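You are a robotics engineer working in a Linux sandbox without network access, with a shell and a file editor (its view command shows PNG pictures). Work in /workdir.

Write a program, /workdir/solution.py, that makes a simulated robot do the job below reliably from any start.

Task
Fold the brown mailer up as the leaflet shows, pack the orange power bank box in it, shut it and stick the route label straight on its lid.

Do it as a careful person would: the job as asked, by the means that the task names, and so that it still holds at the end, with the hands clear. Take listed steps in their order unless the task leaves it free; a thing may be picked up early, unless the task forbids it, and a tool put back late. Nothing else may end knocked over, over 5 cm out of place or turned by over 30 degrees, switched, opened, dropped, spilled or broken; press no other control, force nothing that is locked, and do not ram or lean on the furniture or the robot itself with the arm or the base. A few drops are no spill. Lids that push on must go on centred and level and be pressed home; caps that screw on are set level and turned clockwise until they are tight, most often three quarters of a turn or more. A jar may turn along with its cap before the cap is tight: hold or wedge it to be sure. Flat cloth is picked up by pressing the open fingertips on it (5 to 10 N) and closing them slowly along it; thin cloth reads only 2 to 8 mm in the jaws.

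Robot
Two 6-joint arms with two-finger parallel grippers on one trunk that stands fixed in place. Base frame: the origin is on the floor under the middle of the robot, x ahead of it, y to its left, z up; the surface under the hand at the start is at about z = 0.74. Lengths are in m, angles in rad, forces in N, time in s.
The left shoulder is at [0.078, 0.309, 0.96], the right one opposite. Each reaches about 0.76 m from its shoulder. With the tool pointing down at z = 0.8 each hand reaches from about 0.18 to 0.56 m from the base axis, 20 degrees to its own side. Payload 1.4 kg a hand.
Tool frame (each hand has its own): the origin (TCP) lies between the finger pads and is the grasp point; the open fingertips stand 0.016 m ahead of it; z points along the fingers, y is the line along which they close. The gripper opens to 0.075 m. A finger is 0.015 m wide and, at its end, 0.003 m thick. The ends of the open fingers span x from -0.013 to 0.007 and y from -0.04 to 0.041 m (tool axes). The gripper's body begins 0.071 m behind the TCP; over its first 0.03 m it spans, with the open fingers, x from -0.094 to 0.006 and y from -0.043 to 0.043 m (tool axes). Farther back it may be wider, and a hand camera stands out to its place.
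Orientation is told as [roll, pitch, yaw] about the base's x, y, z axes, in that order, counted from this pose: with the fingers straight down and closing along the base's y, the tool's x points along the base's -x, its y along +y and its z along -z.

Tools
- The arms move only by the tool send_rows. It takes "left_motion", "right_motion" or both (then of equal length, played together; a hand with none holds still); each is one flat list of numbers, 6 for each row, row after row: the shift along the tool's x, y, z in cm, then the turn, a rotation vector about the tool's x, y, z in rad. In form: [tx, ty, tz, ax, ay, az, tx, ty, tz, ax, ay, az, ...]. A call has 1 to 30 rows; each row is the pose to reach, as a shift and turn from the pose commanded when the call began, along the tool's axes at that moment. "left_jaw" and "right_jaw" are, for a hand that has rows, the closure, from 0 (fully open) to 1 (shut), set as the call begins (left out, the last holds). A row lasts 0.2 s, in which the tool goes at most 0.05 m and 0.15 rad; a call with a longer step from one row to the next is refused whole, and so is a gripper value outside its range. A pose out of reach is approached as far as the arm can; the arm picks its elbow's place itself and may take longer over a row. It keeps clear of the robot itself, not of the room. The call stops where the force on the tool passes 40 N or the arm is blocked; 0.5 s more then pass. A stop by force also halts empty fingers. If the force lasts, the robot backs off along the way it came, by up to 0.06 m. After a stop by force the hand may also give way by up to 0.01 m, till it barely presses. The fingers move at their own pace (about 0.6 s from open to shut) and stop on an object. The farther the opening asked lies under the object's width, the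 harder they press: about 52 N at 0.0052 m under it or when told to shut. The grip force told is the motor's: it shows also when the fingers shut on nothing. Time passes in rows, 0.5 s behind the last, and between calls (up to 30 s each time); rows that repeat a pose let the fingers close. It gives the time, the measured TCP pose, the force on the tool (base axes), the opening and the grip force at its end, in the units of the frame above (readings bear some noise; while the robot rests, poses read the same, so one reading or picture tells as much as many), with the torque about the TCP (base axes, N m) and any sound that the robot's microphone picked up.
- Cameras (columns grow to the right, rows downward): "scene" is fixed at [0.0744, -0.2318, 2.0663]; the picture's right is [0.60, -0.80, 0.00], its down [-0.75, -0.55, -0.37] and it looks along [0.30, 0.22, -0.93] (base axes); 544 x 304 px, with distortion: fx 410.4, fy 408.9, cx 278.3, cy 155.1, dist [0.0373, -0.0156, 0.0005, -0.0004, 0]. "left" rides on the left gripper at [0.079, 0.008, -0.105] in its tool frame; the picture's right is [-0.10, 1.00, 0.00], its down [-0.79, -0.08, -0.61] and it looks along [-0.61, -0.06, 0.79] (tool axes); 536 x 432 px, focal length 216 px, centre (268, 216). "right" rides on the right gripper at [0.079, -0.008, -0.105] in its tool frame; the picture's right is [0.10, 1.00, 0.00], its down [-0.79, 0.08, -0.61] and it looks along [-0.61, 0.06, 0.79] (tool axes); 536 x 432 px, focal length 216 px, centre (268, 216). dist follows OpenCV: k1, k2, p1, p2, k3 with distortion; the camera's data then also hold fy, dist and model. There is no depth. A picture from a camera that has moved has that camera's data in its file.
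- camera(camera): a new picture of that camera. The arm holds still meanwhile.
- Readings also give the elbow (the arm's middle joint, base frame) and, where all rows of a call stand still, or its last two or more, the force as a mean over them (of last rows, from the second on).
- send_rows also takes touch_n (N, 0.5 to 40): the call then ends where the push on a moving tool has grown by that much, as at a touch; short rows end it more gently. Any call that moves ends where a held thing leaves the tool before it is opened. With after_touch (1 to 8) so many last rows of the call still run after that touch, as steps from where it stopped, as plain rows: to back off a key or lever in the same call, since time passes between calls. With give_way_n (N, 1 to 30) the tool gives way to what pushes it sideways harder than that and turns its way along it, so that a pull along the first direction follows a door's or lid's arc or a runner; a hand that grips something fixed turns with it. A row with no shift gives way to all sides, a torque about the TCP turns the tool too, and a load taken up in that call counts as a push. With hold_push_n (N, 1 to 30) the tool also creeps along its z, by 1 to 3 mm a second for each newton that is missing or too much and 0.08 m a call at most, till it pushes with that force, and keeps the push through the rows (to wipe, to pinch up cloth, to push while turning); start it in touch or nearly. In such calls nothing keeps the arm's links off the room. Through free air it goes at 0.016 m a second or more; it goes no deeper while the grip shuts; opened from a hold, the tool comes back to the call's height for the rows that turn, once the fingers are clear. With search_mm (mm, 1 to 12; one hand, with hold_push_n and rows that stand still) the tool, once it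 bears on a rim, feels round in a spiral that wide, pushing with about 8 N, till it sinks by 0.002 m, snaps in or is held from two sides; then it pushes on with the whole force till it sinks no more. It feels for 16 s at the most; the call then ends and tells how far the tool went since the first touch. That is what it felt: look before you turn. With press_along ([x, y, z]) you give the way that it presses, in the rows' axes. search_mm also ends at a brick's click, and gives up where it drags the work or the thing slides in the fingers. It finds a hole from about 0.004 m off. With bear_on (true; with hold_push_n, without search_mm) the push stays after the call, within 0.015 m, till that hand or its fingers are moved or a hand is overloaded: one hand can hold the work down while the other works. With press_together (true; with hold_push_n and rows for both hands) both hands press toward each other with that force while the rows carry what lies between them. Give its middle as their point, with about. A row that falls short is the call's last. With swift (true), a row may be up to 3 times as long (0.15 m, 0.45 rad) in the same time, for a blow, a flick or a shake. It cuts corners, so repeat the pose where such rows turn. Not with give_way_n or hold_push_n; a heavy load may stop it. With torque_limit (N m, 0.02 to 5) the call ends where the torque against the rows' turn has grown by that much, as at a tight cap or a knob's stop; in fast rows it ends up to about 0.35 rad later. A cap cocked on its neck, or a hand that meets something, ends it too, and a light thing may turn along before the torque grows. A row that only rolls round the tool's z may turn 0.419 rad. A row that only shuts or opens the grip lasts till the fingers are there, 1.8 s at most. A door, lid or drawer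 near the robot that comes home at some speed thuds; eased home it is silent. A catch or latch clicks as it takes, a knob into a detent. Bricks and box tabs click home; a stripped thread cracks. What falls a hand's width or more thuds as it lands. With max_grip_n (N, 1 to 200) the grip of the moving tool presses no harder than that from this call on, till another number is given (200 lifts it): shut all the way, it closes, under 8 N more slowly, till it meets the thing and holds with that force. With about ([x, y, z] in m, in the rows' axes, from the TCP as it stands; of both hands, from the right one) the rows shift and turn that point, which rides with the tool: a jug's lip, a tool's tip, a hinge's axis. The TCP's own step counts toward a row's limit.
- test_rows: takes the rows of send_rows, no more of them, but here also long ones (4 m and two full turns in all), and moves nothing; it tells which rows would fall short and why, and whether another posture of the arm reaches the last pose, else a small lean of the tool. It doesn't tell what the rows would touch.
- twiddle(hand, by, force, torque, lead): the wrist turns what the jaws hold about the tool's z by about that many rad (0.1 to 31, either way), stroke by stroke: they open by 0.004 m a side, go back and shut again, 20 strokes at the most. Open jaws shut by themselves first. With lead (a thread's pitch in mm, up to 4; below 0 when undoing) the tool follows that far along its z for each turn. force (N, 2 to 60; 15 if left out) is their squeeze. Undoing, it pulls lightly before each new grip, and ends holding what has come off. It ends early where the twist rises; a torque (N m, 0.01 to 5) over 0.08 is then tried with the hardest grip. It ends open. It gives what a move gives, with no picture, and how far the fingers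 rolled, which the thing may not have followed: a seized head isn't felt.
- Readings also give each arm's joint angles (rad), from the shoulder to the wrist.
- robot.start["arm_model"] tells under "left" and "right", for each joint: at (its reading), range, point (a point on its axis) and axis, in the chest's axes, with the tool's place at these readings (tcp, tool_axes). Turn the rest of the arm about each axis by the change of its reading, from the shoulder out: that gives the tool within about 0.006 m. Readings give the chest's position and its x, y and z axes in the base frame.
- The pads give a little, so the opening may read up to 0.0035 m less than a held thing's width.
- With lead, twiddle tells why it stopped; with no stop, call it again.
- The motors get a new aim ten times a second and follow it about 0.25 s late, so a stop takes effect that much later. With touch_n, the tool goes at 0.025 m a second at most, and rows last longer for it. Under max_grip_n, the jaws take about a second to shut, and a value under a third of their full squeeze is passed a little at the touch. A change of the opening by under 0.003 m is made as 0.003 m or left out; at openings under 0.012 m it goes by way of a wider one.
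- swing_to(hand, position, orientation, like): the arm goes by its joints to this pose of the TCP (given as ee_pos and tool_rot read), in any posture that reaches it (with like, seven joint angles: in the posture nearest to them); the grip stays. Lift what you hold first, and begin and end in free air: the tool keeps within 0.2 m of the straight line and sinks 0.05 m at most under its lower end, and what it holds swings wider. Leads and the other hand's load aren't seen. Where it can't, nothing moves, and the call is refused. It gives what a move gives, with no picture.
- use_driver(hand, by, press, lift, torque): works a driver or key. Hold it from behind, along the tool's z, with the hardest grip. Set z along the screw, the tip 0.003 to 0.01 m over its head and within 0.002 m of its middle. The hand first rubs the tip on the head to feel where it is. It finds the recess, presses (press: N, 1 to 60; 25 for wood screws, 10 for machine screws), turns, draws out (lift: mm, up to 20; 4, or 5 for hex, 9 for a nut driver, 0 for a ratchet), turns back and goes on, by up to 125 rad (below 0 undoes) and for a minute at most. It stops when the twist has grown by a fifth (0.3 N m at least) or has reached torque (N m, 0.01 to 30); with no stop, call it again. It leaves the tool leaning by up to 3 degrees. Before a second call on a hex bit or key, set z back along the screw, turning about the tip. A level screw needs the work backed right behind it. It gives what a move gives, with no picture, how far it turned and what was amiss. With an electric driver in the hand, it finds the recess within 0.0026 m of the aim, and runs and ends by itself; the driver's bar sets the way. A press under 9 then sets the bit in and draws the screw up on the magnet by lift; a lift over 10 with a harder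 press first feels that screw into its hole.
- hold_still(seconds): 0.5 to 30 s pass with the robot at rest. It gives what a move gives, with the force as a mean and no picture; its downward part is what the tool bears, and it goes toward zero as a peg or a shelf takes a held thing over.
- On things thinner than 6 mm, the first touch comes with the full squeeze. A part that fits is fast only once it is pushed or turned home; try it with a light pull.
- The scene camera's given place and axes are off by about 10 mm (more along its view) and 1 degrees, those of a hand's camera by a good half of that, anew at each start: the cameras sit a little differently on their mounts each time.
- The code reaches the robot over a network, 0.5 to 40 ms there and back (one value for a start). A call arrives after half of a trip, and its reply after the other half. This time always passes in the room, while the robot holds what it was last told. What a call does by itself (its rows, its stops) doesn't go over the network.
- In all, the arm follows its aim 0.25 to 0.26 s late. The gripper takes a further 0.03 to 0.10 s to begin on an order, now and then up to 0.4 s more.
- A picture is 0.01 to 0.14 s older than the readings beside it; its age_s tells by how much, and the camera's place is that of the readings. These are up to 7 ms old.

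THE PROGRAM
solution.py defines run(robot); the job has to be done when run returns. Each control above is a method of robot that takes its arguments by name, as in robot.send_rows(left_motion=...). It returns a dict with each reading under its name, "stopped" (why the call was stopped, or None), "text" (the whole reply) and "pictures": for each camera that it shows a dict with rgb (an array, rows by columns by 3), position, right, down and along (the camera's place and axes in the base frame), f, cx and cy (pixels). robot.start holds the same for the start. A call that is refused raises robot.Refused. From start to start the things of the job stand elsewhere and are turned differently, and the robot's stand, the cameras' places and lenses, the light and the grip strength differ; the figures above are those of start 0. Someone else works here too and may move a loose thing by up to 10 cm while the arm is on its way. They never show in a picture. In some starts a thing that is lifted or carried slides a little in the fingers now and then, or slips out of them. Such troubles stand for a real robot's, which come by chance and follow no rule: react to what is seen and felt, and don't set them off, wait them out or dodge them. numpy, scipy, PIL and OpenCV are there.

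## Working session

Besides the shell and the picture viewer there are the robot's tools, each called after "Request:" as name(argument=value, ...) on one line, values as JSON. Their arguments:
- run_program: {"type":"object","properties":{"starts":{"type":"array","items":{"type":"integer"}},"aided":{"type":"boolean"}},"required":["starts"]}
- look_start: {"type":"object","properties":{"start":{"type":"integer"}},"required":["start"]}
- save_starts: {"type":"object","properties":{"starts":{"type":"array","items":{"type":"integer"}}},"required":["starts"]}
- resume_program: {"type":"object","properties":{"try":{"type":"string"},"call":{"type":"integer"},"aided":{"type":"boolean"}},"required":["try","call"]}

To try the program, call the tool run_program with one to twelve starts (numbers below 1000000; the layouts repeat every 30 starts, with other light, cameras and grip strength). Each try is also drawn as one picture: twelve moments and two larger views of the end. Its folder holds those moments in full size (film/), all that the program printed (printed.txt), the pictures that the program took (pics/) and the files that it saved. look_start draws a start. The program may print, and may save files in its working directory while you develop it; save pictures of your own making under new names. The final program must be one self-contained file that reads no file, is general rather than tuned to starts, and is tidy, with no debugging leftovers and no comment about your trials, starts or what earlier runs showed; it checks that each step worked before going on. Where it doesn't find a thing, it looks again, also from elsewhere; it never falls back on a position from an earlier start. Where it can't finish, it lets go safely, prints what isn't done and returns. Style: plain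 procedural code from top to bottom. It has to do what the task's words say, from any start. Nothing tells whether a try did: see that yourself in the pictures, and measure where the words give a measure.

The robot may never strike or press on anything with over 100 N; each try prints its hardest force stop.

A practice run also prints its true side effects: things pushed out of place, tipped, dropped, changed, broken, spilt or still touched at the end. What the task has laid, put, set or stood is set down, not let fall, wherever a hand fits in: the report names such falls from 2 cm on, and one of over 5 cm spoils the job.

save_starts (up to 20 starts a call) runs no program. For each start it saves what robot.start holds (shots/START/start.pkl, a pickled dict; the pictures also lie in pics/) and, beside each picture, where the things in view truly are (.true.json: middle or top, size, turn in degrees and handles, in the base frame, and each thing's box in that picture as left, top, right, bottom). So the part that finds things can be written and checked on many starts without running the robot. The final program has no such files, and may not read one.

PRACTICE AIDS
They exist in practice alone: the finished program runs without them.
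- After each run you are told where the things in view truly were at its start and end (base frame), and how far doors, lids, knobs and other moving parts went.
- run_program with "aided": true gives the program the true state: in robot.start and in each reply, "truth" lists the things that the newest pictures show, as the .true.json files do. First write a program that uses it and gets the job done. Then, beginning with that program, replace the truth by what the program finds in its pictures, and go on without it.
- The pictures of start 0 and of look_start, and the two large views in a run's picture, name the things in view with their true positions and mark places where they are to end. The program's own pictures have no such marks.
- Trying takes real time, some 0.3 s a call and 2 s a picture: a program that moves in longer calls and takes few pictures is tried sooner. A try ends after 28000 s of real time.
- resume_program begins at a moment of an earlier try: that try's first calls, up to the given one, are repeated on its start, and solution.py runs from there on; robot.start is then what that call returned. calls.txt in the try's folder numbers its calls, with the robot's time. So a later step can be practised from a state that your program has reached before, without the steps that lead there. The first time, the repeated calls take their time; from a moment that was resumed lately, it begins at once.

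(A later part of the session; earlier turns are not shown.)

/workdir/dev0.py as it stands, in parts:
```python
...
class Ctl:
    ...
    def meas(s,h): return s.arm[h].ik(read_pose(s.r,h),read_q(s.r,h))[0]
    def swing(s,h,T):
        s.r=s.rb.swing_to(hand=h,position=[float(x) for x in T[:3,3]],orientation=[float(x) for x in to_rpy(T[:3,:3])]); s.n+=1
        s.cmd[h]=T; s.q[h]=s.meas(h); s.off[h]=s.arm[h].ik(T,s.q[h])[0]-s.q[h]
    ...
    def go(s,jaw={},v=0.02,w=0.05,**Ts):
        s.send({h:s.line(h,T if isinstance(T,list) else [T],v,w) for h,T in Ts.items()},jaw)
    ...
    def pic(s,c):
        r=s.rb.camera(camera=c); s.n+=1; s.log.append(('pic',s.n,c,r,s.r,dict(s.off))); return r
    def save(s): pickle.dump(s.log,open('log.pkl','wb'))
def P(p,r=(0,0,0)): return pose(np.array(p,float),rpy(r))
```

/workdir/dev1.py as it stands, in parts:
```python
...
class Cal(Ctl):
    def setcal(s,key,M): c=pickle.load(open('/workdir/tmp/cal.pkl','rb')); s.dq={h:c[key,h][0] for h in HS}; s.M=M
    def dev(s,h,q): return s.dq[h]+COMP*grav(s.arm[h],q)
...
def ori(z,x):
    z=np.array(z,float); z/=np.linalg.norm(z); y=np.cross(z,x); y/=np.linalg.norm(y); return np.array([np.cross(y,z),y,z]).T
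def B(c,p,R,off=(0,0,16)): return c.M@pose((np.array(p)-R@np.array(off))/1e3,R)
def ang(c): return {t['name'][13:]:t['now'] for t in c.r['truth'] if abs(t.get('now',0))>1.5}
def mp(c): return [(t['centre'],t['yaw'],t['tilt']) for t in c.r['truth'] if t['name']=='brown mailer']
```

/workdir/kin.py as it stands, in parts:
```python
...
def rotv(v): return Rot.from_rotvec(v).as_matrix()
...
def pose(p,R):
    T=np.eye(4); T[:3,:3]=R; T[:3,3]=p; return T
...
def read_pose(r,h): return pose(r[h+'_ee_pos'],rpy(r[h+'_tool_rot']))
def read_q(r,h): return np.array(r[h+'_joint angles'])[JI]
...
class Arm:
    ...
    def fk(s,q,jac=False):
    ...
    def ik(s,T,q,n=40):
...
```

```bash
cd /workdir; ls; cat dev0.py dev1.py kin.py
```

```text
__pycache__
an1.py
an2.py
an3.py
an4.py
an5.py
an6.py
dev0.py
dev1.py
half.npy
kin.py
pics
runs
sheet.py
shots
solution.py
start0
tmp
import pickle,time
from kin import *
FR=np.array([9,24,18,21,20,17])*1e-3
BIAS=np.array([0,4,4,0,0,0])*1e-3
HS=['left','right']
class Ctl:
    def __init__(s,robot,start=None):
        s.rb=robot; st=start or robot.start; s.r=robot.start; s.log=[('start',st)]
        s.arm={h:Arm(st,h) for h in HS}
        s.q={h:s.meas(h) for h in HS}; s.off={h:np.zeros(6) for h in HS}
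        s.cmd={h:s.arm[h].fk(s.q[h]) for h in HS}; s.n=0
    def meas(s,h): return s.arm[h].ik(read_pose(s.r,h),read_q(s.r,h))[0]
    def swing(s,h,T):
        s.r=s.rb.swing_to(hand=h,position=[float(x) for x in T[:3,3]],orientation=[float(x) for x in to_rpy(T[:3,:3])]); s.n+=1
        s.cmd[h]=T; s.q[h]=s.meas(h); s.off[h]=s.arm[h].ik(T,s.q[h])[0]-s.q[h]
    def send(s,paths,jaw={},**kw):
        n=max(len(p) for p in paths.values())
        for k0 in range(0,n,30):
            a=dict(kw)
            for h,p in paths.items():
                p=list(p)+[p[-1]]*(n-len(p)); rows=[]
                for q in p[k0:k0+30]:
                    dq=q-s.q[h]; s.off[h]=np.where(np.abs(dq)>3e-4,np.sign(dq)*FR-BIAS,s.off[h]); s.q[h]=q
                    T=s.arm[h].fk(q+s.off[h]); D=inv(s.cmd[h])@T; rows+=list(D[:3,3]*100)+list(logR(D[:3,:3]))
                a[h+'_motion']=[float(x) for x in rows]; s.cmd[h]=T
                if h in jaw: a[h+'_jaw']=jaw[h]
            s.r=s.rb.send_rows(**a); s.n+=1
            s.log.append(('move',s.n,dict(s.q),dict(s.off),s.r))
            if s.r['stopped']: print('STOPPED',s.n,s.r['stopped'])
            if 'out of reach' in s.r['text']: s.save(); raise ValueError([l for l in s.r['text'].split('\n') if 'out of reach' in l])
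    def line(s,h,Ts,v=0.02,w=0.07):
        q=s.q[h]; T0=s.arm[h].fk(q); out=[]
        for T in Ts:
            d=T[:3,3]-T0[:3,3]; rv=logR(T[:3,:3]@T0[:3,:3].T); n=max(1,int(np.ceil(max(np.linalg.norm(d)/v,np.linalg.norm(rv)/w))))
            for k in range(1,n+1):
                q,e=s.arm[h].ik(pose(T0[:3,3]+d*k/n,rotv(rv*k/n)@T0[:3,:3]),q); out.append(q)
                if e>1e-3: raise ValueError(f'unreachable {h} {T[:3,3]} {q} {e}')
            T0=T
        return out
    def go(s,jaw={},v=0.02,w=0.05,**Ts):
        s.send({h:s.line(h,T if isinstance(T,list) else [T],v,w) for h,T in Ts.items()},jaw)
    def jgo(s,jaw={},**qs):
        n=max(int(np.ceil(np.abs((q-s.q[h])*[1,1,1,.6,.6,.4]).sum()/0.07)) for h,q in qs.items()); n=max(n,1)
        s.send({h:[s.q[h]+(q-s.q[h])*k/n for k in range(1,n+1)] for h,q in qs.items()},jaw)
    def jaw(s,**j): s.send({h:[s.q[h]] for h in j},j)
    def pic(s,c):
        r=s.rb.camera(camera=c); s.n+=1; s.log.append(('pic',s.n,c,r,s.r,dict(s.off))); return r
    def save(s): pickle.dump(s.log,open('log.pkl','wb'))
def P(p,r=(0,0,0)): return pose(np.array(p,float),rpy(r))
from dev0 import *
COMP=np.array([0,1.3,1.3,10,8,10])*1e-3; BL=np.array([3,1,1,1.5,2,1.5])*1e-3
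FR+=BL
def grav(arm,q):
    T,J,P=arm.fk(q,True); A=J[3:].T
    com=[(P[1]+P[2])/2,(P[2]+P[3])/2,P[4],T[:3,3]+T[:3,:3]@[-.035,0,-.1]]; ms=[1.2,1.0,.5,.8]; first=[1,2,4,5]
    tau=np.zeros(6)
    for c,m,f in zip(com,ms,first):
        for j in range(f+1): tau[j]+=A[j]@np.cross(c-P[j],[0,0,-9.81*m])
    return tau
class Cal(Ctl):
    def setcal(s,key,M): c=pickle.load(open('/workdir/tmp/cal.pkl','rb')); s.dq={h:c[key,h][0] for h in HS}; s.M=M
    def dev(s,h,q): return s.dq[h]+COMP*grav(s.arm[h],q)
    def line(s,h,Ts,v=0.02,w=0.07):
        q0=s.q[h]; s.q[h]=q0+s.dev(h,q0)
        try: out=Ctl.line(s,h,Ts,v,w)
        finally: s.q[h]=q0
        return [q-s.dev(h,q) for q in out]
    def tip(s,h):
        q=s.meas(h); T=inv(s.M)@s.arm[h].fk(q+s.dev(h,q)-BL*np.sign(s.off[h])); return (T[:3,3]+T[:3,2]*.016)*1e3
    def at(s,p,r=(0,0,0),off=(0,0,16)):
        R=rpy(r); return pose(s.M[:3,3]+s.M[:3,:3]@np.array(p)/1e3-R@np.array(off)/1e3,R)
    def show(s,tag,r=None):
        r=r or s.r; A={t['name'][13:]:t['now'] for t in r.get('truth',[]) if 'now' in t and abs(t['now'])>.5}
        m=[(t['centre'],t['yaw'],t['tilt']) for t in r.get('truth',[]) if t['name']=='brown mailer']
        print(s.n,tag,'R',np.round(s.tip('right'),1),s.r['right_contact_force'],'L',np.round(s.tip('left'),1),s.r['left_contact_force'],A,*m,s.r.get('sound',''))
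def ori(z,x):
    z=np.array(z,float); z/=np.linalg.norm(z); y=np.cross(z,x); y/=np.linalg.norm(y); return np.array([np.cross(y,z),y,z]).T
def B(c,p,R,off=(0,0,16)): return c.M@pose((np.array(p)-R@np.array(off))/1e3,R)
def ang(c): return {t['name'][13:]:t['now'] for t in c.r['truth'] if abs(t.get('now',0))>1.5}
def mp(c): return [(t['centre'],t['yaw'],t['tilt']) for t in c.r['truth'] if t['name']=='brown mailer']
import numpy as np
from scipy.spatial.transform import Rotation as Rot
np.set_printoptions(precision=4,suppress=True,linewidth=200)
R0=np.diag([-1.,1,-1])
JI=[0,1,3,4,5,6]
def rotv(v): return Rot.from_rotvec(v).as_matrix()
def logR(R): return Rot.from_matrix(R).as_rotvec()
def pose(p,R):
    T=np.eye(4); T[:3,:3]=R; T[:3,3]=p; return T
def inv(T): return pose(-T[:3,:3].T@T[:3,3],T[:3,:3].T)
def rpy(r): return Rot.from_euler('xyz',r).as_matrix()@R0
def to_rpy(R): return Rot.from_matrix(R@R0).as_euler('xyz')
def read_pose(r,h): return pose(r[h+'_ee_pos'],rpy(r[h+'_tool_rot']))
def read_q(r,h): return np.array(r[h+'_joint angles'])[JI]
def axrot(a,t):
    K=np.array([[0,-a[2],a[1]],[a[2],0,-a[0]],[-a[1],a[0],0]])
    return np.eye(3)+np.sin(t)*K+(1-np.cos(t))*K@K
class Arm:
    def __init__(s,start,h):
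        m=start['arm_model'][h]; c=np.array(start['chest position'])
        s.at=np.array(m['at'])[JI]; s.rng=np.array(m['range'])[JI]
        s.pt=np.array(m['point'])[JI]+np.round(c,3); s.ax=np.array(m['axis'])[JI]; s.ax/=np.linalg.norm(s.ax,axis=1)[:,None]
        A=np.array(m['tool_axes']).T; u,_,vt=np.linalg.svd(A)
        s.T=pose(np.array(m['tcp'])+np.round(c,3),u@vt)
    def fk(s,q,jac=False):
        R=np.eye(3); p=np.zeros(3); P=[];A=[]
        for i in range(6):
            P.append(R@s.pt[i]+p); A.append(R@s.ax[i])
            Ri=axrot(s.ax[i],q[i]-s.at[i]); p=p+R@(s.pt[i]-Ri@s.pt[i]); R=R@Ri
        T=pose(p,R)@s.T
        if not jac: return T
        P=np.array(P);A=np.array(A)
        return T,np.vstack([np.cross(A,T[:3,3]-P).T,A.T]),P
    def ik(s,T,q,n=40):
        q=np.array(q,float)
        for _ in range(n):
            F,J,_p=s.fk(q,True); e=np.r_[T[:3,3]-F[:3,3],logR(T[:3,:3]@F[:3,:3].T)]
            if np.abs(e).max()<1e-6: break
            d=np.linalg.solve(J.T@J+1e-5*np.eye(6),J.T@e); d*=min(1,0.3/np.abs(d).max())
            q=np.clip(q+d,s.rng[:,0],s.rng[:,1])
        return q,np.linalg.norm(e[:3])+0.2*np.linalg.norm(e[3:])
```

```bash
cd /workdir; cat solution.py; cat sheet.py; cat shots/17/pics/*scene*.true.json | head -150; ls shots/17/pics runs
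```

```text
import sys; sys.path.insert(0,'/workdir')
from dev1 import *
def run(robot):
    c=Cal(robot); c.setcal('start17',pose([.425,-.052,.74],rotv([0,0,-np.pi/2])))
    c.swing('left',P([0.3,0.3,0.9])); c.swing('right',P([0.35,-0.45,0.9])); c.pic('scene')
    RL=ori((.5,.1,-1),(-1,0,0))
    c.go(left=B(c,(-60,10,50),RL),jaw={'left':1})
    c.go(left=[B(c,(-60,10,10),RL),B(c,(-60,10,-22),RL)],v=.005)
    def show(tag):
        q=c.meas('right'); T=inv(c.M)@c.arm['right'].fk(q+c.dev('right',q)); p=T[:3,3]*1e3+T[:3,:3]@off
        print(c.n,tag,np.round(p),c.r['right_contact_force'],{k[6:11]:v for k,v in ang(c).items()},flush=True)
    def chain():
        a=ang(c); o,t,i=[np.radians(a.get('right '+n,0)) for n in ('outer wall','wall top','inner wall')]; u=lambda a:np.array([np.cos(a),np.sin(a)])
        return np.array([88.2,1.5])+59*u(o)+6.8*u(o+t)+57*u(o+t+i),u(o+t+i),np.degrees(o+t+i)
    off=np.array((0,-38,16.)); R=ori((-.4,0,-1),(0,-1,0)); A=lambda x,z: B(c,(x,18,z),R,off)
    c.go(right=A(230,30),jaw={'right':0}); c.go(right=[A(224,8),A(222,-4),A(212,-4),A(196,-4)],v=.004)
    c.go(right=[A(194,20),A(186,35)],v=.003); show('up')
    for k in range(14):
        p,u,a=chain()
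        if a<10 or a>100: break
        c.go(right=A(*(p-u*17+np.array([-u[1],u[0]])*9)),v=.004); show('follow')
    c.go(right=[A(p[0]+60,p[1]+15)],v=.008); show('rel'); c.pic('left')
    p,u,a=chain()
    if p[1]>10:
        R=ori((-.8,0,-1),(0,-1,0)); off[1]=0
        c.go(right=A(240,50),jaw={'right':1}); c.go(right=[A(235,8),A(215,1),A(140+10,1)],v=.008); show('in')
        Ar=lambda a,r: A(88+r*np.cos(np.radians(a)),1+r*np.sin(np.radians(a)))
        c.go(right=[Ar(5,58),Ar(20,48)],v=.005); show('20')
        a=20
        for top,hold in ((40,0),(60,0),(90,0),(90,10),(120,0),(140,0)):
            c.go(right=[Ar(b,45) for b in np.linspace(a,top,8)],v=.008); show(f'top{top}')
            if hold: c.r=robot.hold_still(seconds=hold); c.n+=1; show('held')
            if top in (90,140) and not hold: c.pic('left')
            a=max(0,top*.4-25); c.go(right=[Ar(b,45) for b in np.linspace(top,a,8)],v=.008); show('  rel')
            if top in (90,140): c.r=robot.hold_still(seconds=8); c.n+=1; show('  wait')
    c.save()
import sys,glob
from PIL import Image, ImageDraw
def sheet(fs,out='tmp/a.png',cols=3,scale=1.0,crop=None):
    ims=[]
    for f in fs:
        a=Image.open(f).convert('RGB')
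        if ('left' in f or 'right' in f) and a.size==(536,432): a=a.rotate(180)
        if crop: a=a.crop(crop)
        if scale!=1: a=a.resize((int(a.width*scale),int(a.height*scale)),Image.LANCZOS)
        ImageDraw.Draw(a).text((3,3),f.split('/')[-1],fill=(255,0,0)); ims.append(a)
    w=max(a.width for a in ims); h=max(a.height for a in ims)
    cols=min(cols,len(ims))
    W=Image.new('RGB',(w*cols,h*((len(ims)+cols-1)//cols)))
    for i,a in enumerate(ims): W.paste(a,((i%cols)*w,(i//cols)*h))
    W.save(out)
if __name__=='__main__':
    import argparse
    p=argparse.ArgumentParser(); p.add_argument('fs',nargs='+'); p.add_argument('-c',type=int,default=3); p.add_argument('-s',type=float,default=1); p.add_argument('-o',default='tmp/a.png'); p.add_argument('-k',type=int,nargs=4)
    a=p.parse_args(); sheet(a.fs,a.o,a.c,a.s,a.k)
{"time_s": 0.0, "things": [{"name": "brown mailer", "centre": [0.425, -0.052, 0.741], "size": [0.176, 0.103, 0.003], "yaw": -90.0, "tilt": 0, "foot_top_z": [0.74, 0.743], "box": [226, 178, 295, 250]}, {"name": "orange power bank box", "centre": [0.545, 0.309, 0.755], "size": [0.11, 0.05, 0.03], "yaw": -81.0, "tilt": 0, "foot_top_z": [0.74, 0.77], "box": [200, 77, 238, 113]}, {"name": "brown mailer inside", "top": [0.429, -0.052, 0.743], "size": [0.132, 0.076], "yaw": -90.0}, {"name": "route label", "centre": [0.71, -0.286, 0.815], "size": [0.06, 0.074, 0.0], "yaw": -124.0, "tilt": 0, "foot_top_z": [0.815, 0.816], "box": [384, 199, 416, 224]}, {"name": "brown mailer right inner wall", "centre": [0.424, -0.235, 0.741], "handles": [[0.424, -0.256, 0.741]], "moves": "turns", "axis": [-1.0, 0.0, 0.0], "pivot": [0.424, -0.206, 0.741], "now": -0.0, "shut_open": [90.0, 0.0], "box": [281, 246, 321, 286]}, {"name": "brown mailer right wall top", "centre":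 [0.424, -0.203, 0.741], "moves": "turns", "axis": [-1.0, 0.0, 0.0], "pivot": [0.424, -0.199, 0.741], "now": -0.0, "shut_open": [90.0, 0.0], "box": [279, 244, 308, 268]}, {"name": "brown mailer left inner wall", "centre": [0.425, 0.131, 0.741], "handles": [[0.426, 0.152, 0.741]], "moves": "turns", "axis": [1.0, 0.0, 0.0], "pivot": [0.425, 0.102, 0.741], "now": -0.0, "shut_open": [90.0, 0.0], "box": [204, 147, 241, 181]}, {"name": "brown mailer right front ear", "centre": [0.345, -0.159, 0.741], "handles": [[0.349, -0.176, 0.741]], "moves": "turns", "axis": [-1.0, 0.0, 0.0], "pivot": [0.343, -0.137, 0.741], "now": -0.0, "shut_open": [90.0, 0.0], "box": [247, 250, 273, 272]}, {"name": "brown mailer right outer wall", "centre": [0.424, -0.17, 0.741], "moves": "turns", "axis": [-1.0, 0.0, 0.0], "pivot": [0.424, -0.14, 0.741], "now": -0.0, "shut_open": [90.0, 0.0], "box": [265, 226, 308, 268]}, {"name": "brown mailer left wall top", "centre": [0.425, 0.099, 0.741], "moves": "turns", "axis": [1.0, 0.0, 0.0], "pivot": [0.425, 0.095, 0.741], "now": -0.0, "shut_open": [90.0, 0.0], "box": [214, 161, 243, 183]}]}runs:
003_start0
004_start5
005_start0
006_start17
006_start22
007_start17
008_start17
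009_start17
010_start17
011_start17
012_start17
013_start17
014_start17

shots/17/pics:
000_left.json
000_left.png
000_left.true.json
000_right.json
000_right.png
000_right.true.json
000_scene.json
000_scene.png
000_scene.true.json
```

Request:
look_start(start=17)

```text
t: 0.0
left_ee_pos: [0.2689, 0.4543, 0.952]
left_tool_rot: [-0.007, 0.033, 0.014]
left_contact_force: [0.8, 0.5, 0.4]
left_wrist_torque: [0.01, 0.03, 0.01]
left_finger_gap: 0.075
left_finger_force: 0.1
left_joint angles: [-0.545, 0.127, 0.0, 1.806, 1.237, 1.581, -0.529]
left_elbow: [0.1062, 0.3279, 1.222]
right_ee_pos: [0.2548, -0.4701, 1.0127]
right_tool_rot: [0.002, 0.002, -0.012]
right_contact_force: [0.7, -0.1, 0.7]
right_wrist_torque: [0.05, 0.0, -0.01]
right_finger_gap: 0.075
right_finger_force: 0.1
right_joint angles: [-0.621, 0.089, 0.0, 1.602, 1.452, 1.571, -0.609]
right_elbow: [0.0949, -0.3251, 1.223]
chest position: [-0.0, 0.0, 0.96]
chest axes: [[1.0, -0.0002, 0.0], [0.0002, 1.0, 0.0], [0.0, 0.0, 1.0]]
pictures: runs/015_start17/pics/000_scene.png, runs/015_start17/pics/000_right.png, runs/015_start17/pics/000_left.png
```

```bash
cd /workdir; ls runs/003_start0/pics runs/004_start5/pics runs/005_start0/pics runs/014_start17 runs/014_start17/*; cat runs/014_start17/printed.txt
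```

```text
runs/014_start17/calls.txt
runs/014_start17/film.png
runs/014_start17/log.pkl
runs/014_start17/printed.txt
runs/014_start17/solution.py

runs/003_start0/pics:
000_left.json
000_left.png
000_right.json
000_right.png
000_scene.json
000_scene.png
003_right.json
003_right.png
005_right.json
005_right.png
007_right.json
007_right.png
009_right.json
009_right.png

runs/004_start5/pics:
000_left.json
000_left.png
000_right.json
000_right.png
000_scene.json
000_scene.png
003_right.json
003_right.png
005_right.json
005_right.png
008_right.json
008_right.png
011_right.json
011_right.png
013_right.json
013_right.png

runs/005_start0/pics:
000_left.json
000_left.png
000_right.json
000_right.png
000_scene.json
000_scene.png

runs/014_start17:
calls.txt
film
film.png
log.pkl
pics
printed.txt
solution.py

runs/014_start17/film:
00_0s.png
01_2s.png
02_2s.png
03_9s.png
04_9s.png
05_17s.png
06_17s.png
07_24s.png
08_24s.png
09_29s.png
10_29s.png
11_29s.png

runs/014_start17/pics:
000_left.json
000_left.png
000_right.json
000_right.png
000_scene.json
000_scene.png
003_scene.json
003_scene.png
018_left.json
018_left.png
9 up [203.  20.  32.] [0.1, -5.6, -3.4] {'inner': 10.1, 'wall ': 10.5, 'outer': 4.8}
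10 follow [203.  20.  30.] [2.4, -6.6, 2.6] {'inner': 10.1, 'wall ': 10.5, 'outer': 4.4}
11 follow [204.  21.  29.] [-1.5, -2.0, 1.4] {'inner': 9.9, 'wall ': 10.3, 'outer': 4.3}
12 follow [193.  20.  31.] [2.2, 0.3, 1.9] {}
13 rel [275.  19.  20.] [-8.3, 2.7, 1.6] {}
```

View /workdir/runs/015_start17/pics/000_scene.png

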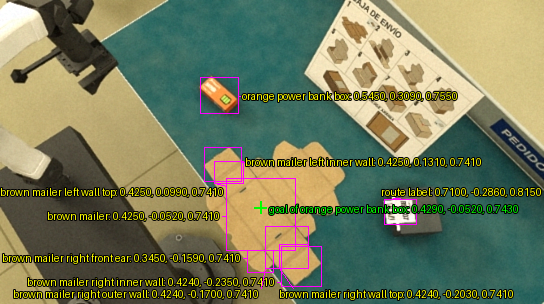

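View /workdir/runs/014_start17/film.png

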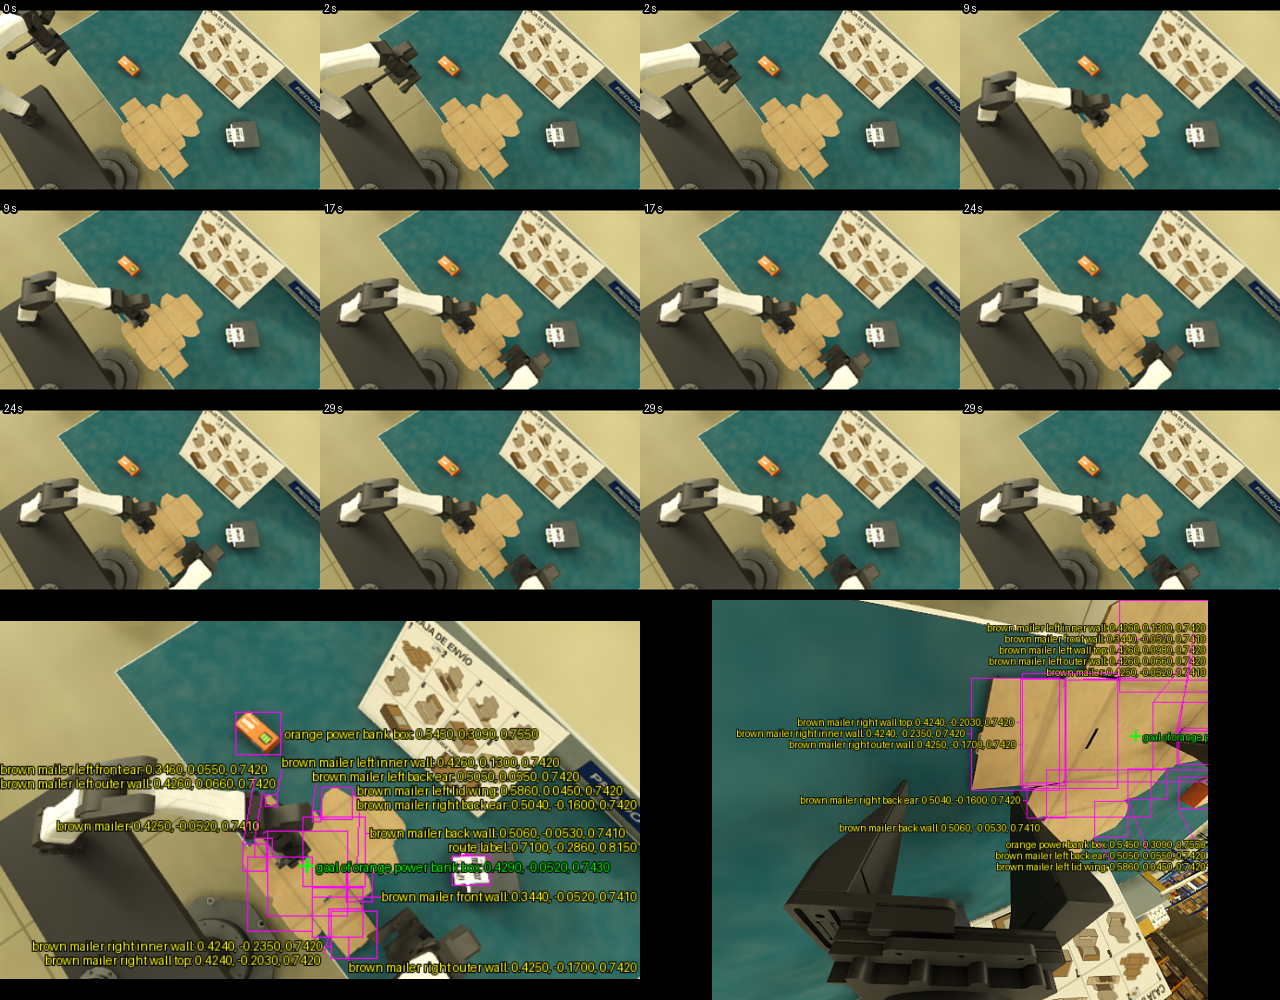

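```bash
cd /workdir; python sheet.py runs/004_start5/pics/0{05,08,11,13}_right.png -c 2 -s 1.5
```

```text
(no output)
```

View /workdir/tmp/a.png

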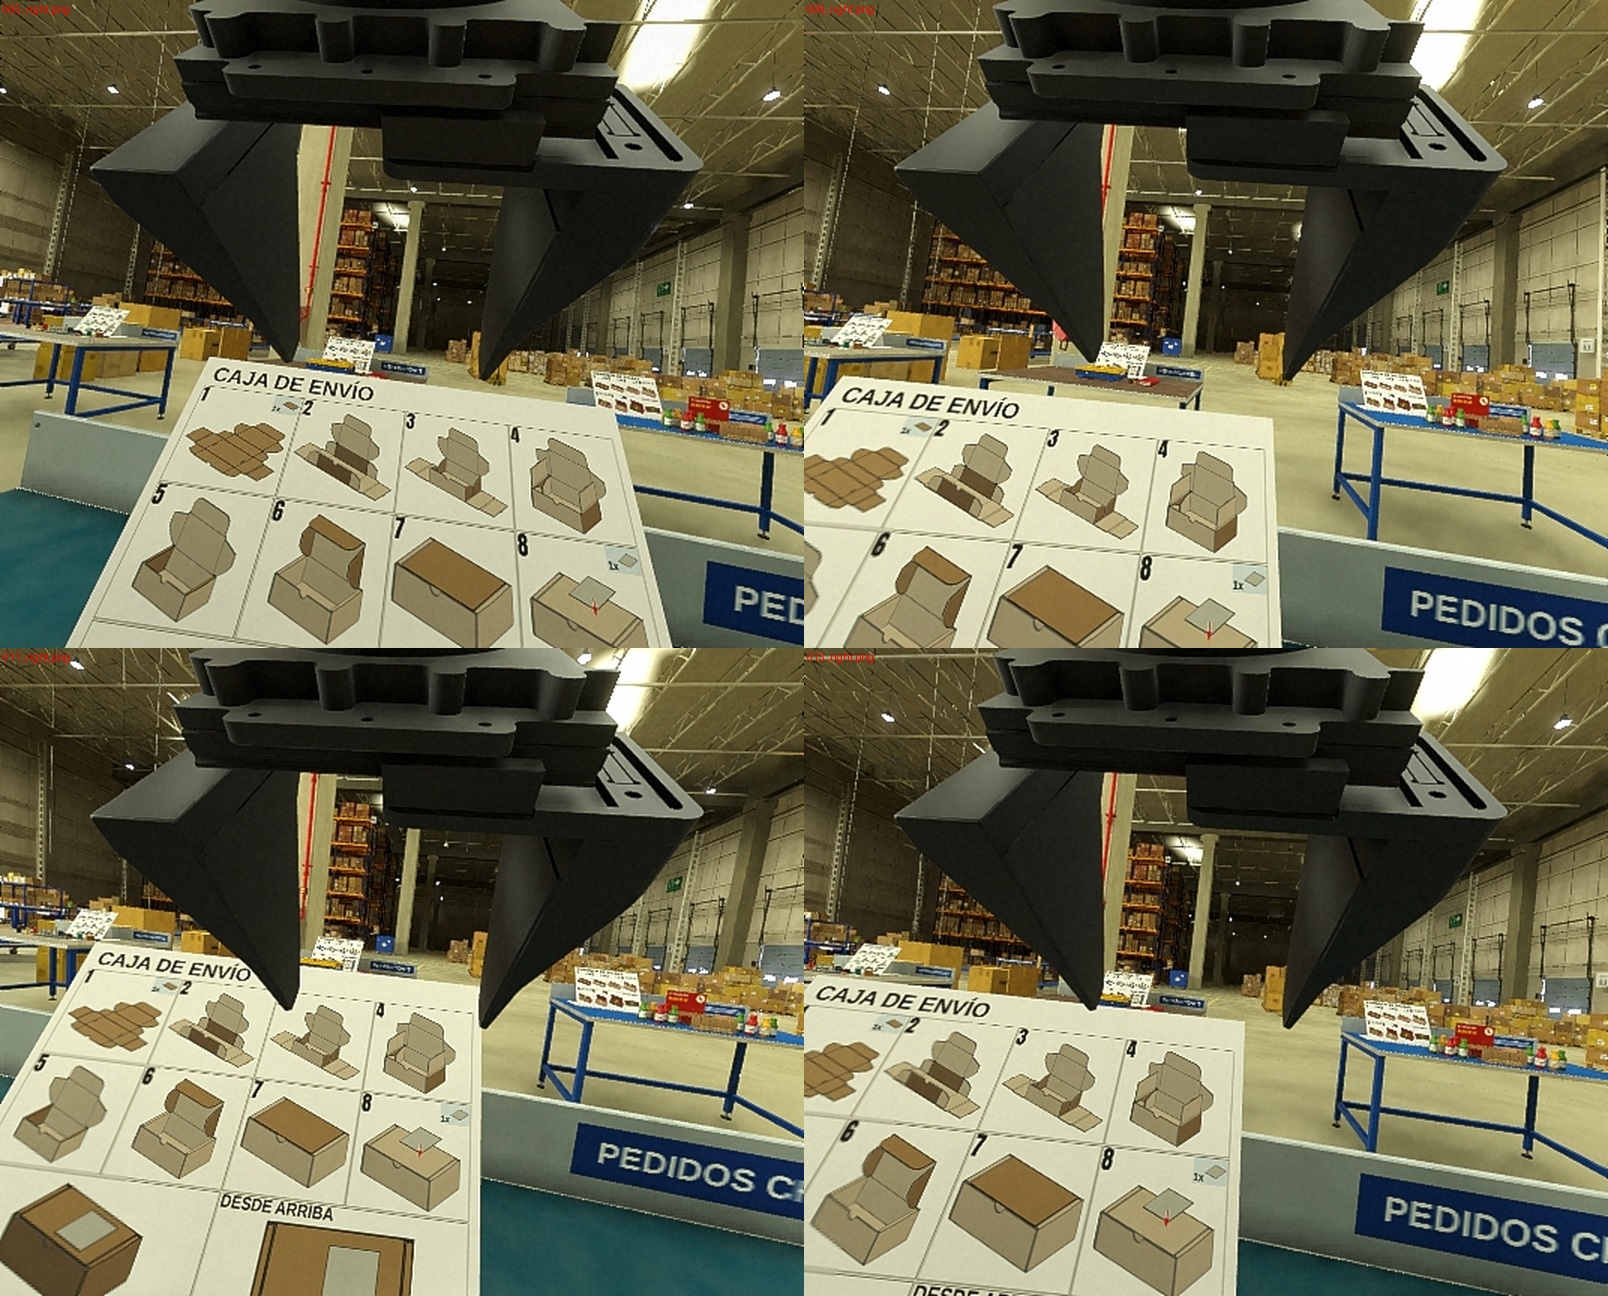

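```bash
cd /workdir; cat > solution.py <<'E'
import sys; sys.path.insert(0,'/workdir')
from dev1 import *
def run(robot):
    c=Cal(robot); c.setcal('start17',pose([.425,-.052,.74],rotv([0,0,-np.pi/2])))
    c.swing('left',P([0.3,0.3,0.9])); c.swing('right',P([0.35,-0.45,0.9])); c.pic('scene')
    RL=ori((.5,.1,-1),(-1,0,0))
    c.go(left=B(c,(-60,10,50),RL),jaw={'left':1})
    c.go(left=[B(c,(-60,10,10),RL),B(c,(-60,10,-20),RL),B(c,(-55,10,-40),RL)],v=.005)
    def show(tag):
        q=c.meas('right'); T=inv(c.M)@c.arm['right'].fk(q+c.dev('right',q)); p=T[:3,3]*1e3+T[:3,:3]@off
        print(c.n,tag,np.round(p),c.r['right_contact_force'],{k[6:11]:v for k,v in ang(c).items()},mp(c)[0][0][:2],flush=True)
    def chain():
        a=ang(c); o,t,i=[np.radians(a.get('right '+n,0)) for n in ('outer wall','wall top','inner wall')]; u=lambda a:np.array([np.cos(a),np.sin(a)])
        return np.array([88.2,1.5])+59*u(o)+6.8*u(o+t)+57*u(o+t+i),u(o+t+i),np.degrees(o+t+i)
    off=np.array((0,-38,16.)); R=ori((-.4,0,-1),(0,-1,0)); A=lambda x,z: B(c,(x,18,z),R,off)
    c.go(right=A(230,30),jaw={'right':0}); c.go(right=[A(224,8),A(222,-4),A(212,-4),A(186,-4)],v=.004); show('push')
    c.go(right=[A(182,20),A(172,35),A(155,47),A(140,52)],v=.005); show('up')
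    p,u,a=chain()
    c.go(right=[A(p[0]+10,p[1]+5),A(p[0]+60,p[1]+15)],v=.008); show('rel'); c.pic('left')
    p,u,a=chain()
    if p[1]>10:
        R=ori((-.8,0,-1),(0,-1,0)); off[1]=0
        c.go(right=A(240,50),jaw={'right':1}); c.go(right=[A(235,8),A(215,1),A(140+10,1)],v=.008); show('in')
        Ar=lambda a,r: A(88+r*np.cos(np.radians(a)),1+r*np.sin(np.radians(a)))
        c.go(right=[Ar(5,58),Ar(20,48)],v=.005); show('20')
        a=20
        for top,hold in ((40,0),(60,0),(90,0),(90,10),(120,0),(140,0)):
            c.go(right=[Ar(b,45) for b in np.linspace(a,top,8)],v=.008); show(f'top{top}')
            if hold: c.r=robot.hold_still(seconds=hold); c.n+=1; show('held')
            if top in (90,140) and not hold: c.pic('left')
            a=max(0,top*.4-25); c.go(right=[Ar(b,45) for b in np.linspace(top,a,8)],v=.008); show('  rel')
            if top in (90,140): c.r=robot.hold_still(seconds=8); c.n+=1; show('  wait')
    c.save()
E
```

```text
(no output)
```

Request:
run_program(starts=[17], aided=true)

```text
start 17: the program ran to its end; ended at 31 s after 11 calls; force stops 0; side effects: post box is still touched; picture: runs/016_start17/film.png
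truly, at the start (base frame, m): brown mailer middle [0.425, -0.052, 0.741], turned -90.0 degrees; orange power bank box middle [0.545, 0.309, 0.755], turned -81.0 degrees; brown mailer inside top [0.429, -0.052, 0.743], turned -90.0 degrees; route label middle [0.71, -0.286, 0.815], turned -124.0 degrees; brown mailer right inner wall middle [0.424, -0.235, 0.741], turned to -0.0 degrees (shut 90.0, open 0.0); brown mailer right wall top middle [0.424, -0.203, 0.741], turned to -0.0 degrees (shut 90.0, open 0.0); brown mailer left inner wall middle [0.425, 0.131, 0.741], turned to -0.0 degrees (shut 90.0, open 0.0); brown mailer right front ear middle [0.345, -0.159, 0.741], turned to -0.0 degrees (shut 90.0, open 0.0); brown mailer right outer wall middle [0.424, -0.17, 0.741], turned to -0.0 degrees (shut 90.0, open 0.0); brown mailer left wall top middle [0.425, 0.099, 0.741], turned to -0.0 degrees (shut 90.0, open 0.0)
truly, at the end (base frame, m): brown mailer middle [0.435, -0.061, 0.741], turned -90.0 degrees; orange power bank box middle [0.545, 0.309, 0.755], turned -81.0 degrees; brown mailer inside top [0.439, -0.061, 0.743], turned -90.0 degrees; route label middle [0.71, -0.286, 0.815], turned -124.0 degrees; brown mailer left outer wall middle [0.436, 0.057, 0.742], turned to 0.0 degrees (shut 90.0, open 0.0); brown mailer right inner wall middle [0.435, -0.244, 0.741], turned to 0.0 degrees (shut 90.0, open 0.0); brown mailer left back ear middle [0.515, 0.046, 0.742], turned to 0.0 degrees (shut 90.0, open 0.0); brown mailer left wall top middle [0.436, 0.09, 0.742], turned to -0.0 degrees (shut 90.0, open 0.0); brown mailer left front ear middle [0.356, 0.046, 0.742], turned to 0.0 degrees (shut 90.0, open 0.0); brown mailer right wall top middle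 [0.435, -0.212, 0.742], turned to -0.0 degrees (shut 90.0, open 0.0); brown mailer back wall middle [0.517, -0.061, 0.742], turned to 0.0 degrees (shut 90.0, open 0.0); brown mailer front wall middle [0.355, -0.061, 0.742], turned to 0.0 degrees (shut 90.0, open 0.0); brown mailer left inner wall middle [0.436, 0.122, 0.742], turned to -0.0 degrees (shut 90.0, open 0.0); brown mailer right outer wall middle [0.435, -0.179, 0.742], turned to 0.0 degrees (shut 90.0, open 0.0); brown mailer right back ear middle [0.515, -0.169, 0.742], turned to 0.0 degrees (shut 90.0, open 0.0); brown mailer left lid wing middle [0.596, 0.037, 0.742], turned to 0.0 degrees (shut 90.0, open 0.0)
truly, parts that move: brown mailer right inner wall turns from 90 (shut) to 0 (open) degrees: -0 at the start, -0 to -0 on the way, 0 at the end; brown mailer right wall top turns from 90 (shut) to 0 (open) degrees: -0 at the start, -0 to -0 on the way, -0 at the end; brown mailer left inner wall turns from 90 (shut) to 0 (open) degrees: -0 at the start, -0 to -0 on the way, -0 at the end; brown mailer right front ear turns from 90 (shut) to 0 (open) degrees: -0 at the start, -0 to -0 on the way, 0 at the end; brown mailer right outer wall turns from 90 (shut) to 0 (open) degrees: -0 at the start, -0 to 0.1 on the way, 0 at the end; brown mailer left wall top turns from 90 (shut) to 0 (open) degrees: -0 at the start, -0 to -0 on the way, -0 at the end; brown mailer left front ear turns from 90 (shut) to 0 (open) degrees: -0 at the start, -0 to -0 on the way, 0 at the end; brown mailer left outer wall turns from 90 (shut) to 0 (open) degrees: -0 at the start, -0 to -0 on the way, 0 at the end
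8 push [185.  22.   3.] [6.0, -1.2, -0.7] {} [0.435, -0.061]
9 up [139.  16.  49.] [0.3, -0.5, -4.5] {} [0.435, -0.061]
10 rel [276.  21.  20.] [-7.0, 1.8, 0.8] {} [0.435, -0.061]
```

```bash
cd /workdir; cat > an7.py <<'E'
import pickle,glob
from kin import *
rows={j:[] for j in range(6)}
for f in sorted(glob.glob('runs/0*/log.pkl')):
    L=pickle.load(open(f,'rb'))
    if not isinstance(L,list) or L[0][0]!='start': continue
    arm={h:Arm(L[0][1],h) for h in ('left','right')}
    for e in L:
        if e[0]!='move' or len(e)!=5: continue
        _,n,q,off,r=e
        if r['stopped'] or 'out of reach' in r['text']: break
        for h in arm:
            qm=arm[h].ik(read_pose(r,h),read_q(r,h))[0]; T,J,P=arm[h].fk(qm,True)
            tau=J.T@np.r_[r[h+'_contact_force'],r[h+'_wrist_torque']]
            for j in range(6): rows[j].append((q[h][j]+off[h][j]-qm[j],tau[j]))
for j in range(6):
    a=np.array(rows[j]); a=a[np.abs(a[:,0])<.2]; k,b=np.polyfit(a[:,0],a[:,1],1); res=a[:,1]-k*a[:,0]-b
    print(j,len(a),'k',round(k,2),'b',round(b,3),'res',res.std().round(3),'range',a[:,0].min().round(3),a[:,0].max().round(3))
L=pickle.load(open('runs/016_start17/log.pkl','rb'))
print(L[4][-1]['text'])
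E
python an7.py
```

```text
0 632 k -54.66 b -0.037 res 0.498 range -0.018 0.04
1 632 k -48.88 b -0.338 res 1.561 range -0.049 0.115
2 632 k -95.82 b -0.143 res 0.793 range -0.049 0.029
3 632 k 1.47 b 0.217 res 1.175 range -0.117 0.045
4 632 k -7.28 b 0.004 res 0.244 range -0.072 0.029
5 632 k -7.29 b 0.005 res 0.143 range -0.027 0.036
t: 14.6
left_ee_pos: [0.4422, 0.0063, 0.7563]
left_tool_rot: [0.121, -0.464, -1.66]
left_contact_force: [-10.2, 10.7, 21.8]
left_wrist_torque: [0.08, -0.04, -0.05]
left_finger_gap: 0.0
left_finger_force: 44.1
left_joint angles: [0.614, 0.833, 0.0, 1.59, 0.368, 1.241, -0.958]
left_elbow: [0.236, 0.1761, 1.138]
right_ee_pos: [0.3477, -0.4492, 0.9026]
right_tool_rot: [0.007, 0.011, 0.01]
right_contact_force: [0.7, -0.6, 0.5]
right_wrist_torque: [0.04, 0.05, 0.06]
right_finger_gap: 0.075
right_finger_force: 0.0
right_joint angles: [-0.422, 0.396, 0.0, 1.66, 1.098, 1.569, -0.433]
right_elbow: [0.1712, -0.3502, 1.204]
left joints allow a turn about the tool's z of: [1.047, -3.142]
chest position: [-0.0004, 0.0001, 0.96]
chest axes: [[1.0, 0.0, 0.0005], [0.0, 1.0, -0.0001], [-0.0005, 0.0001, 1.0]]
```

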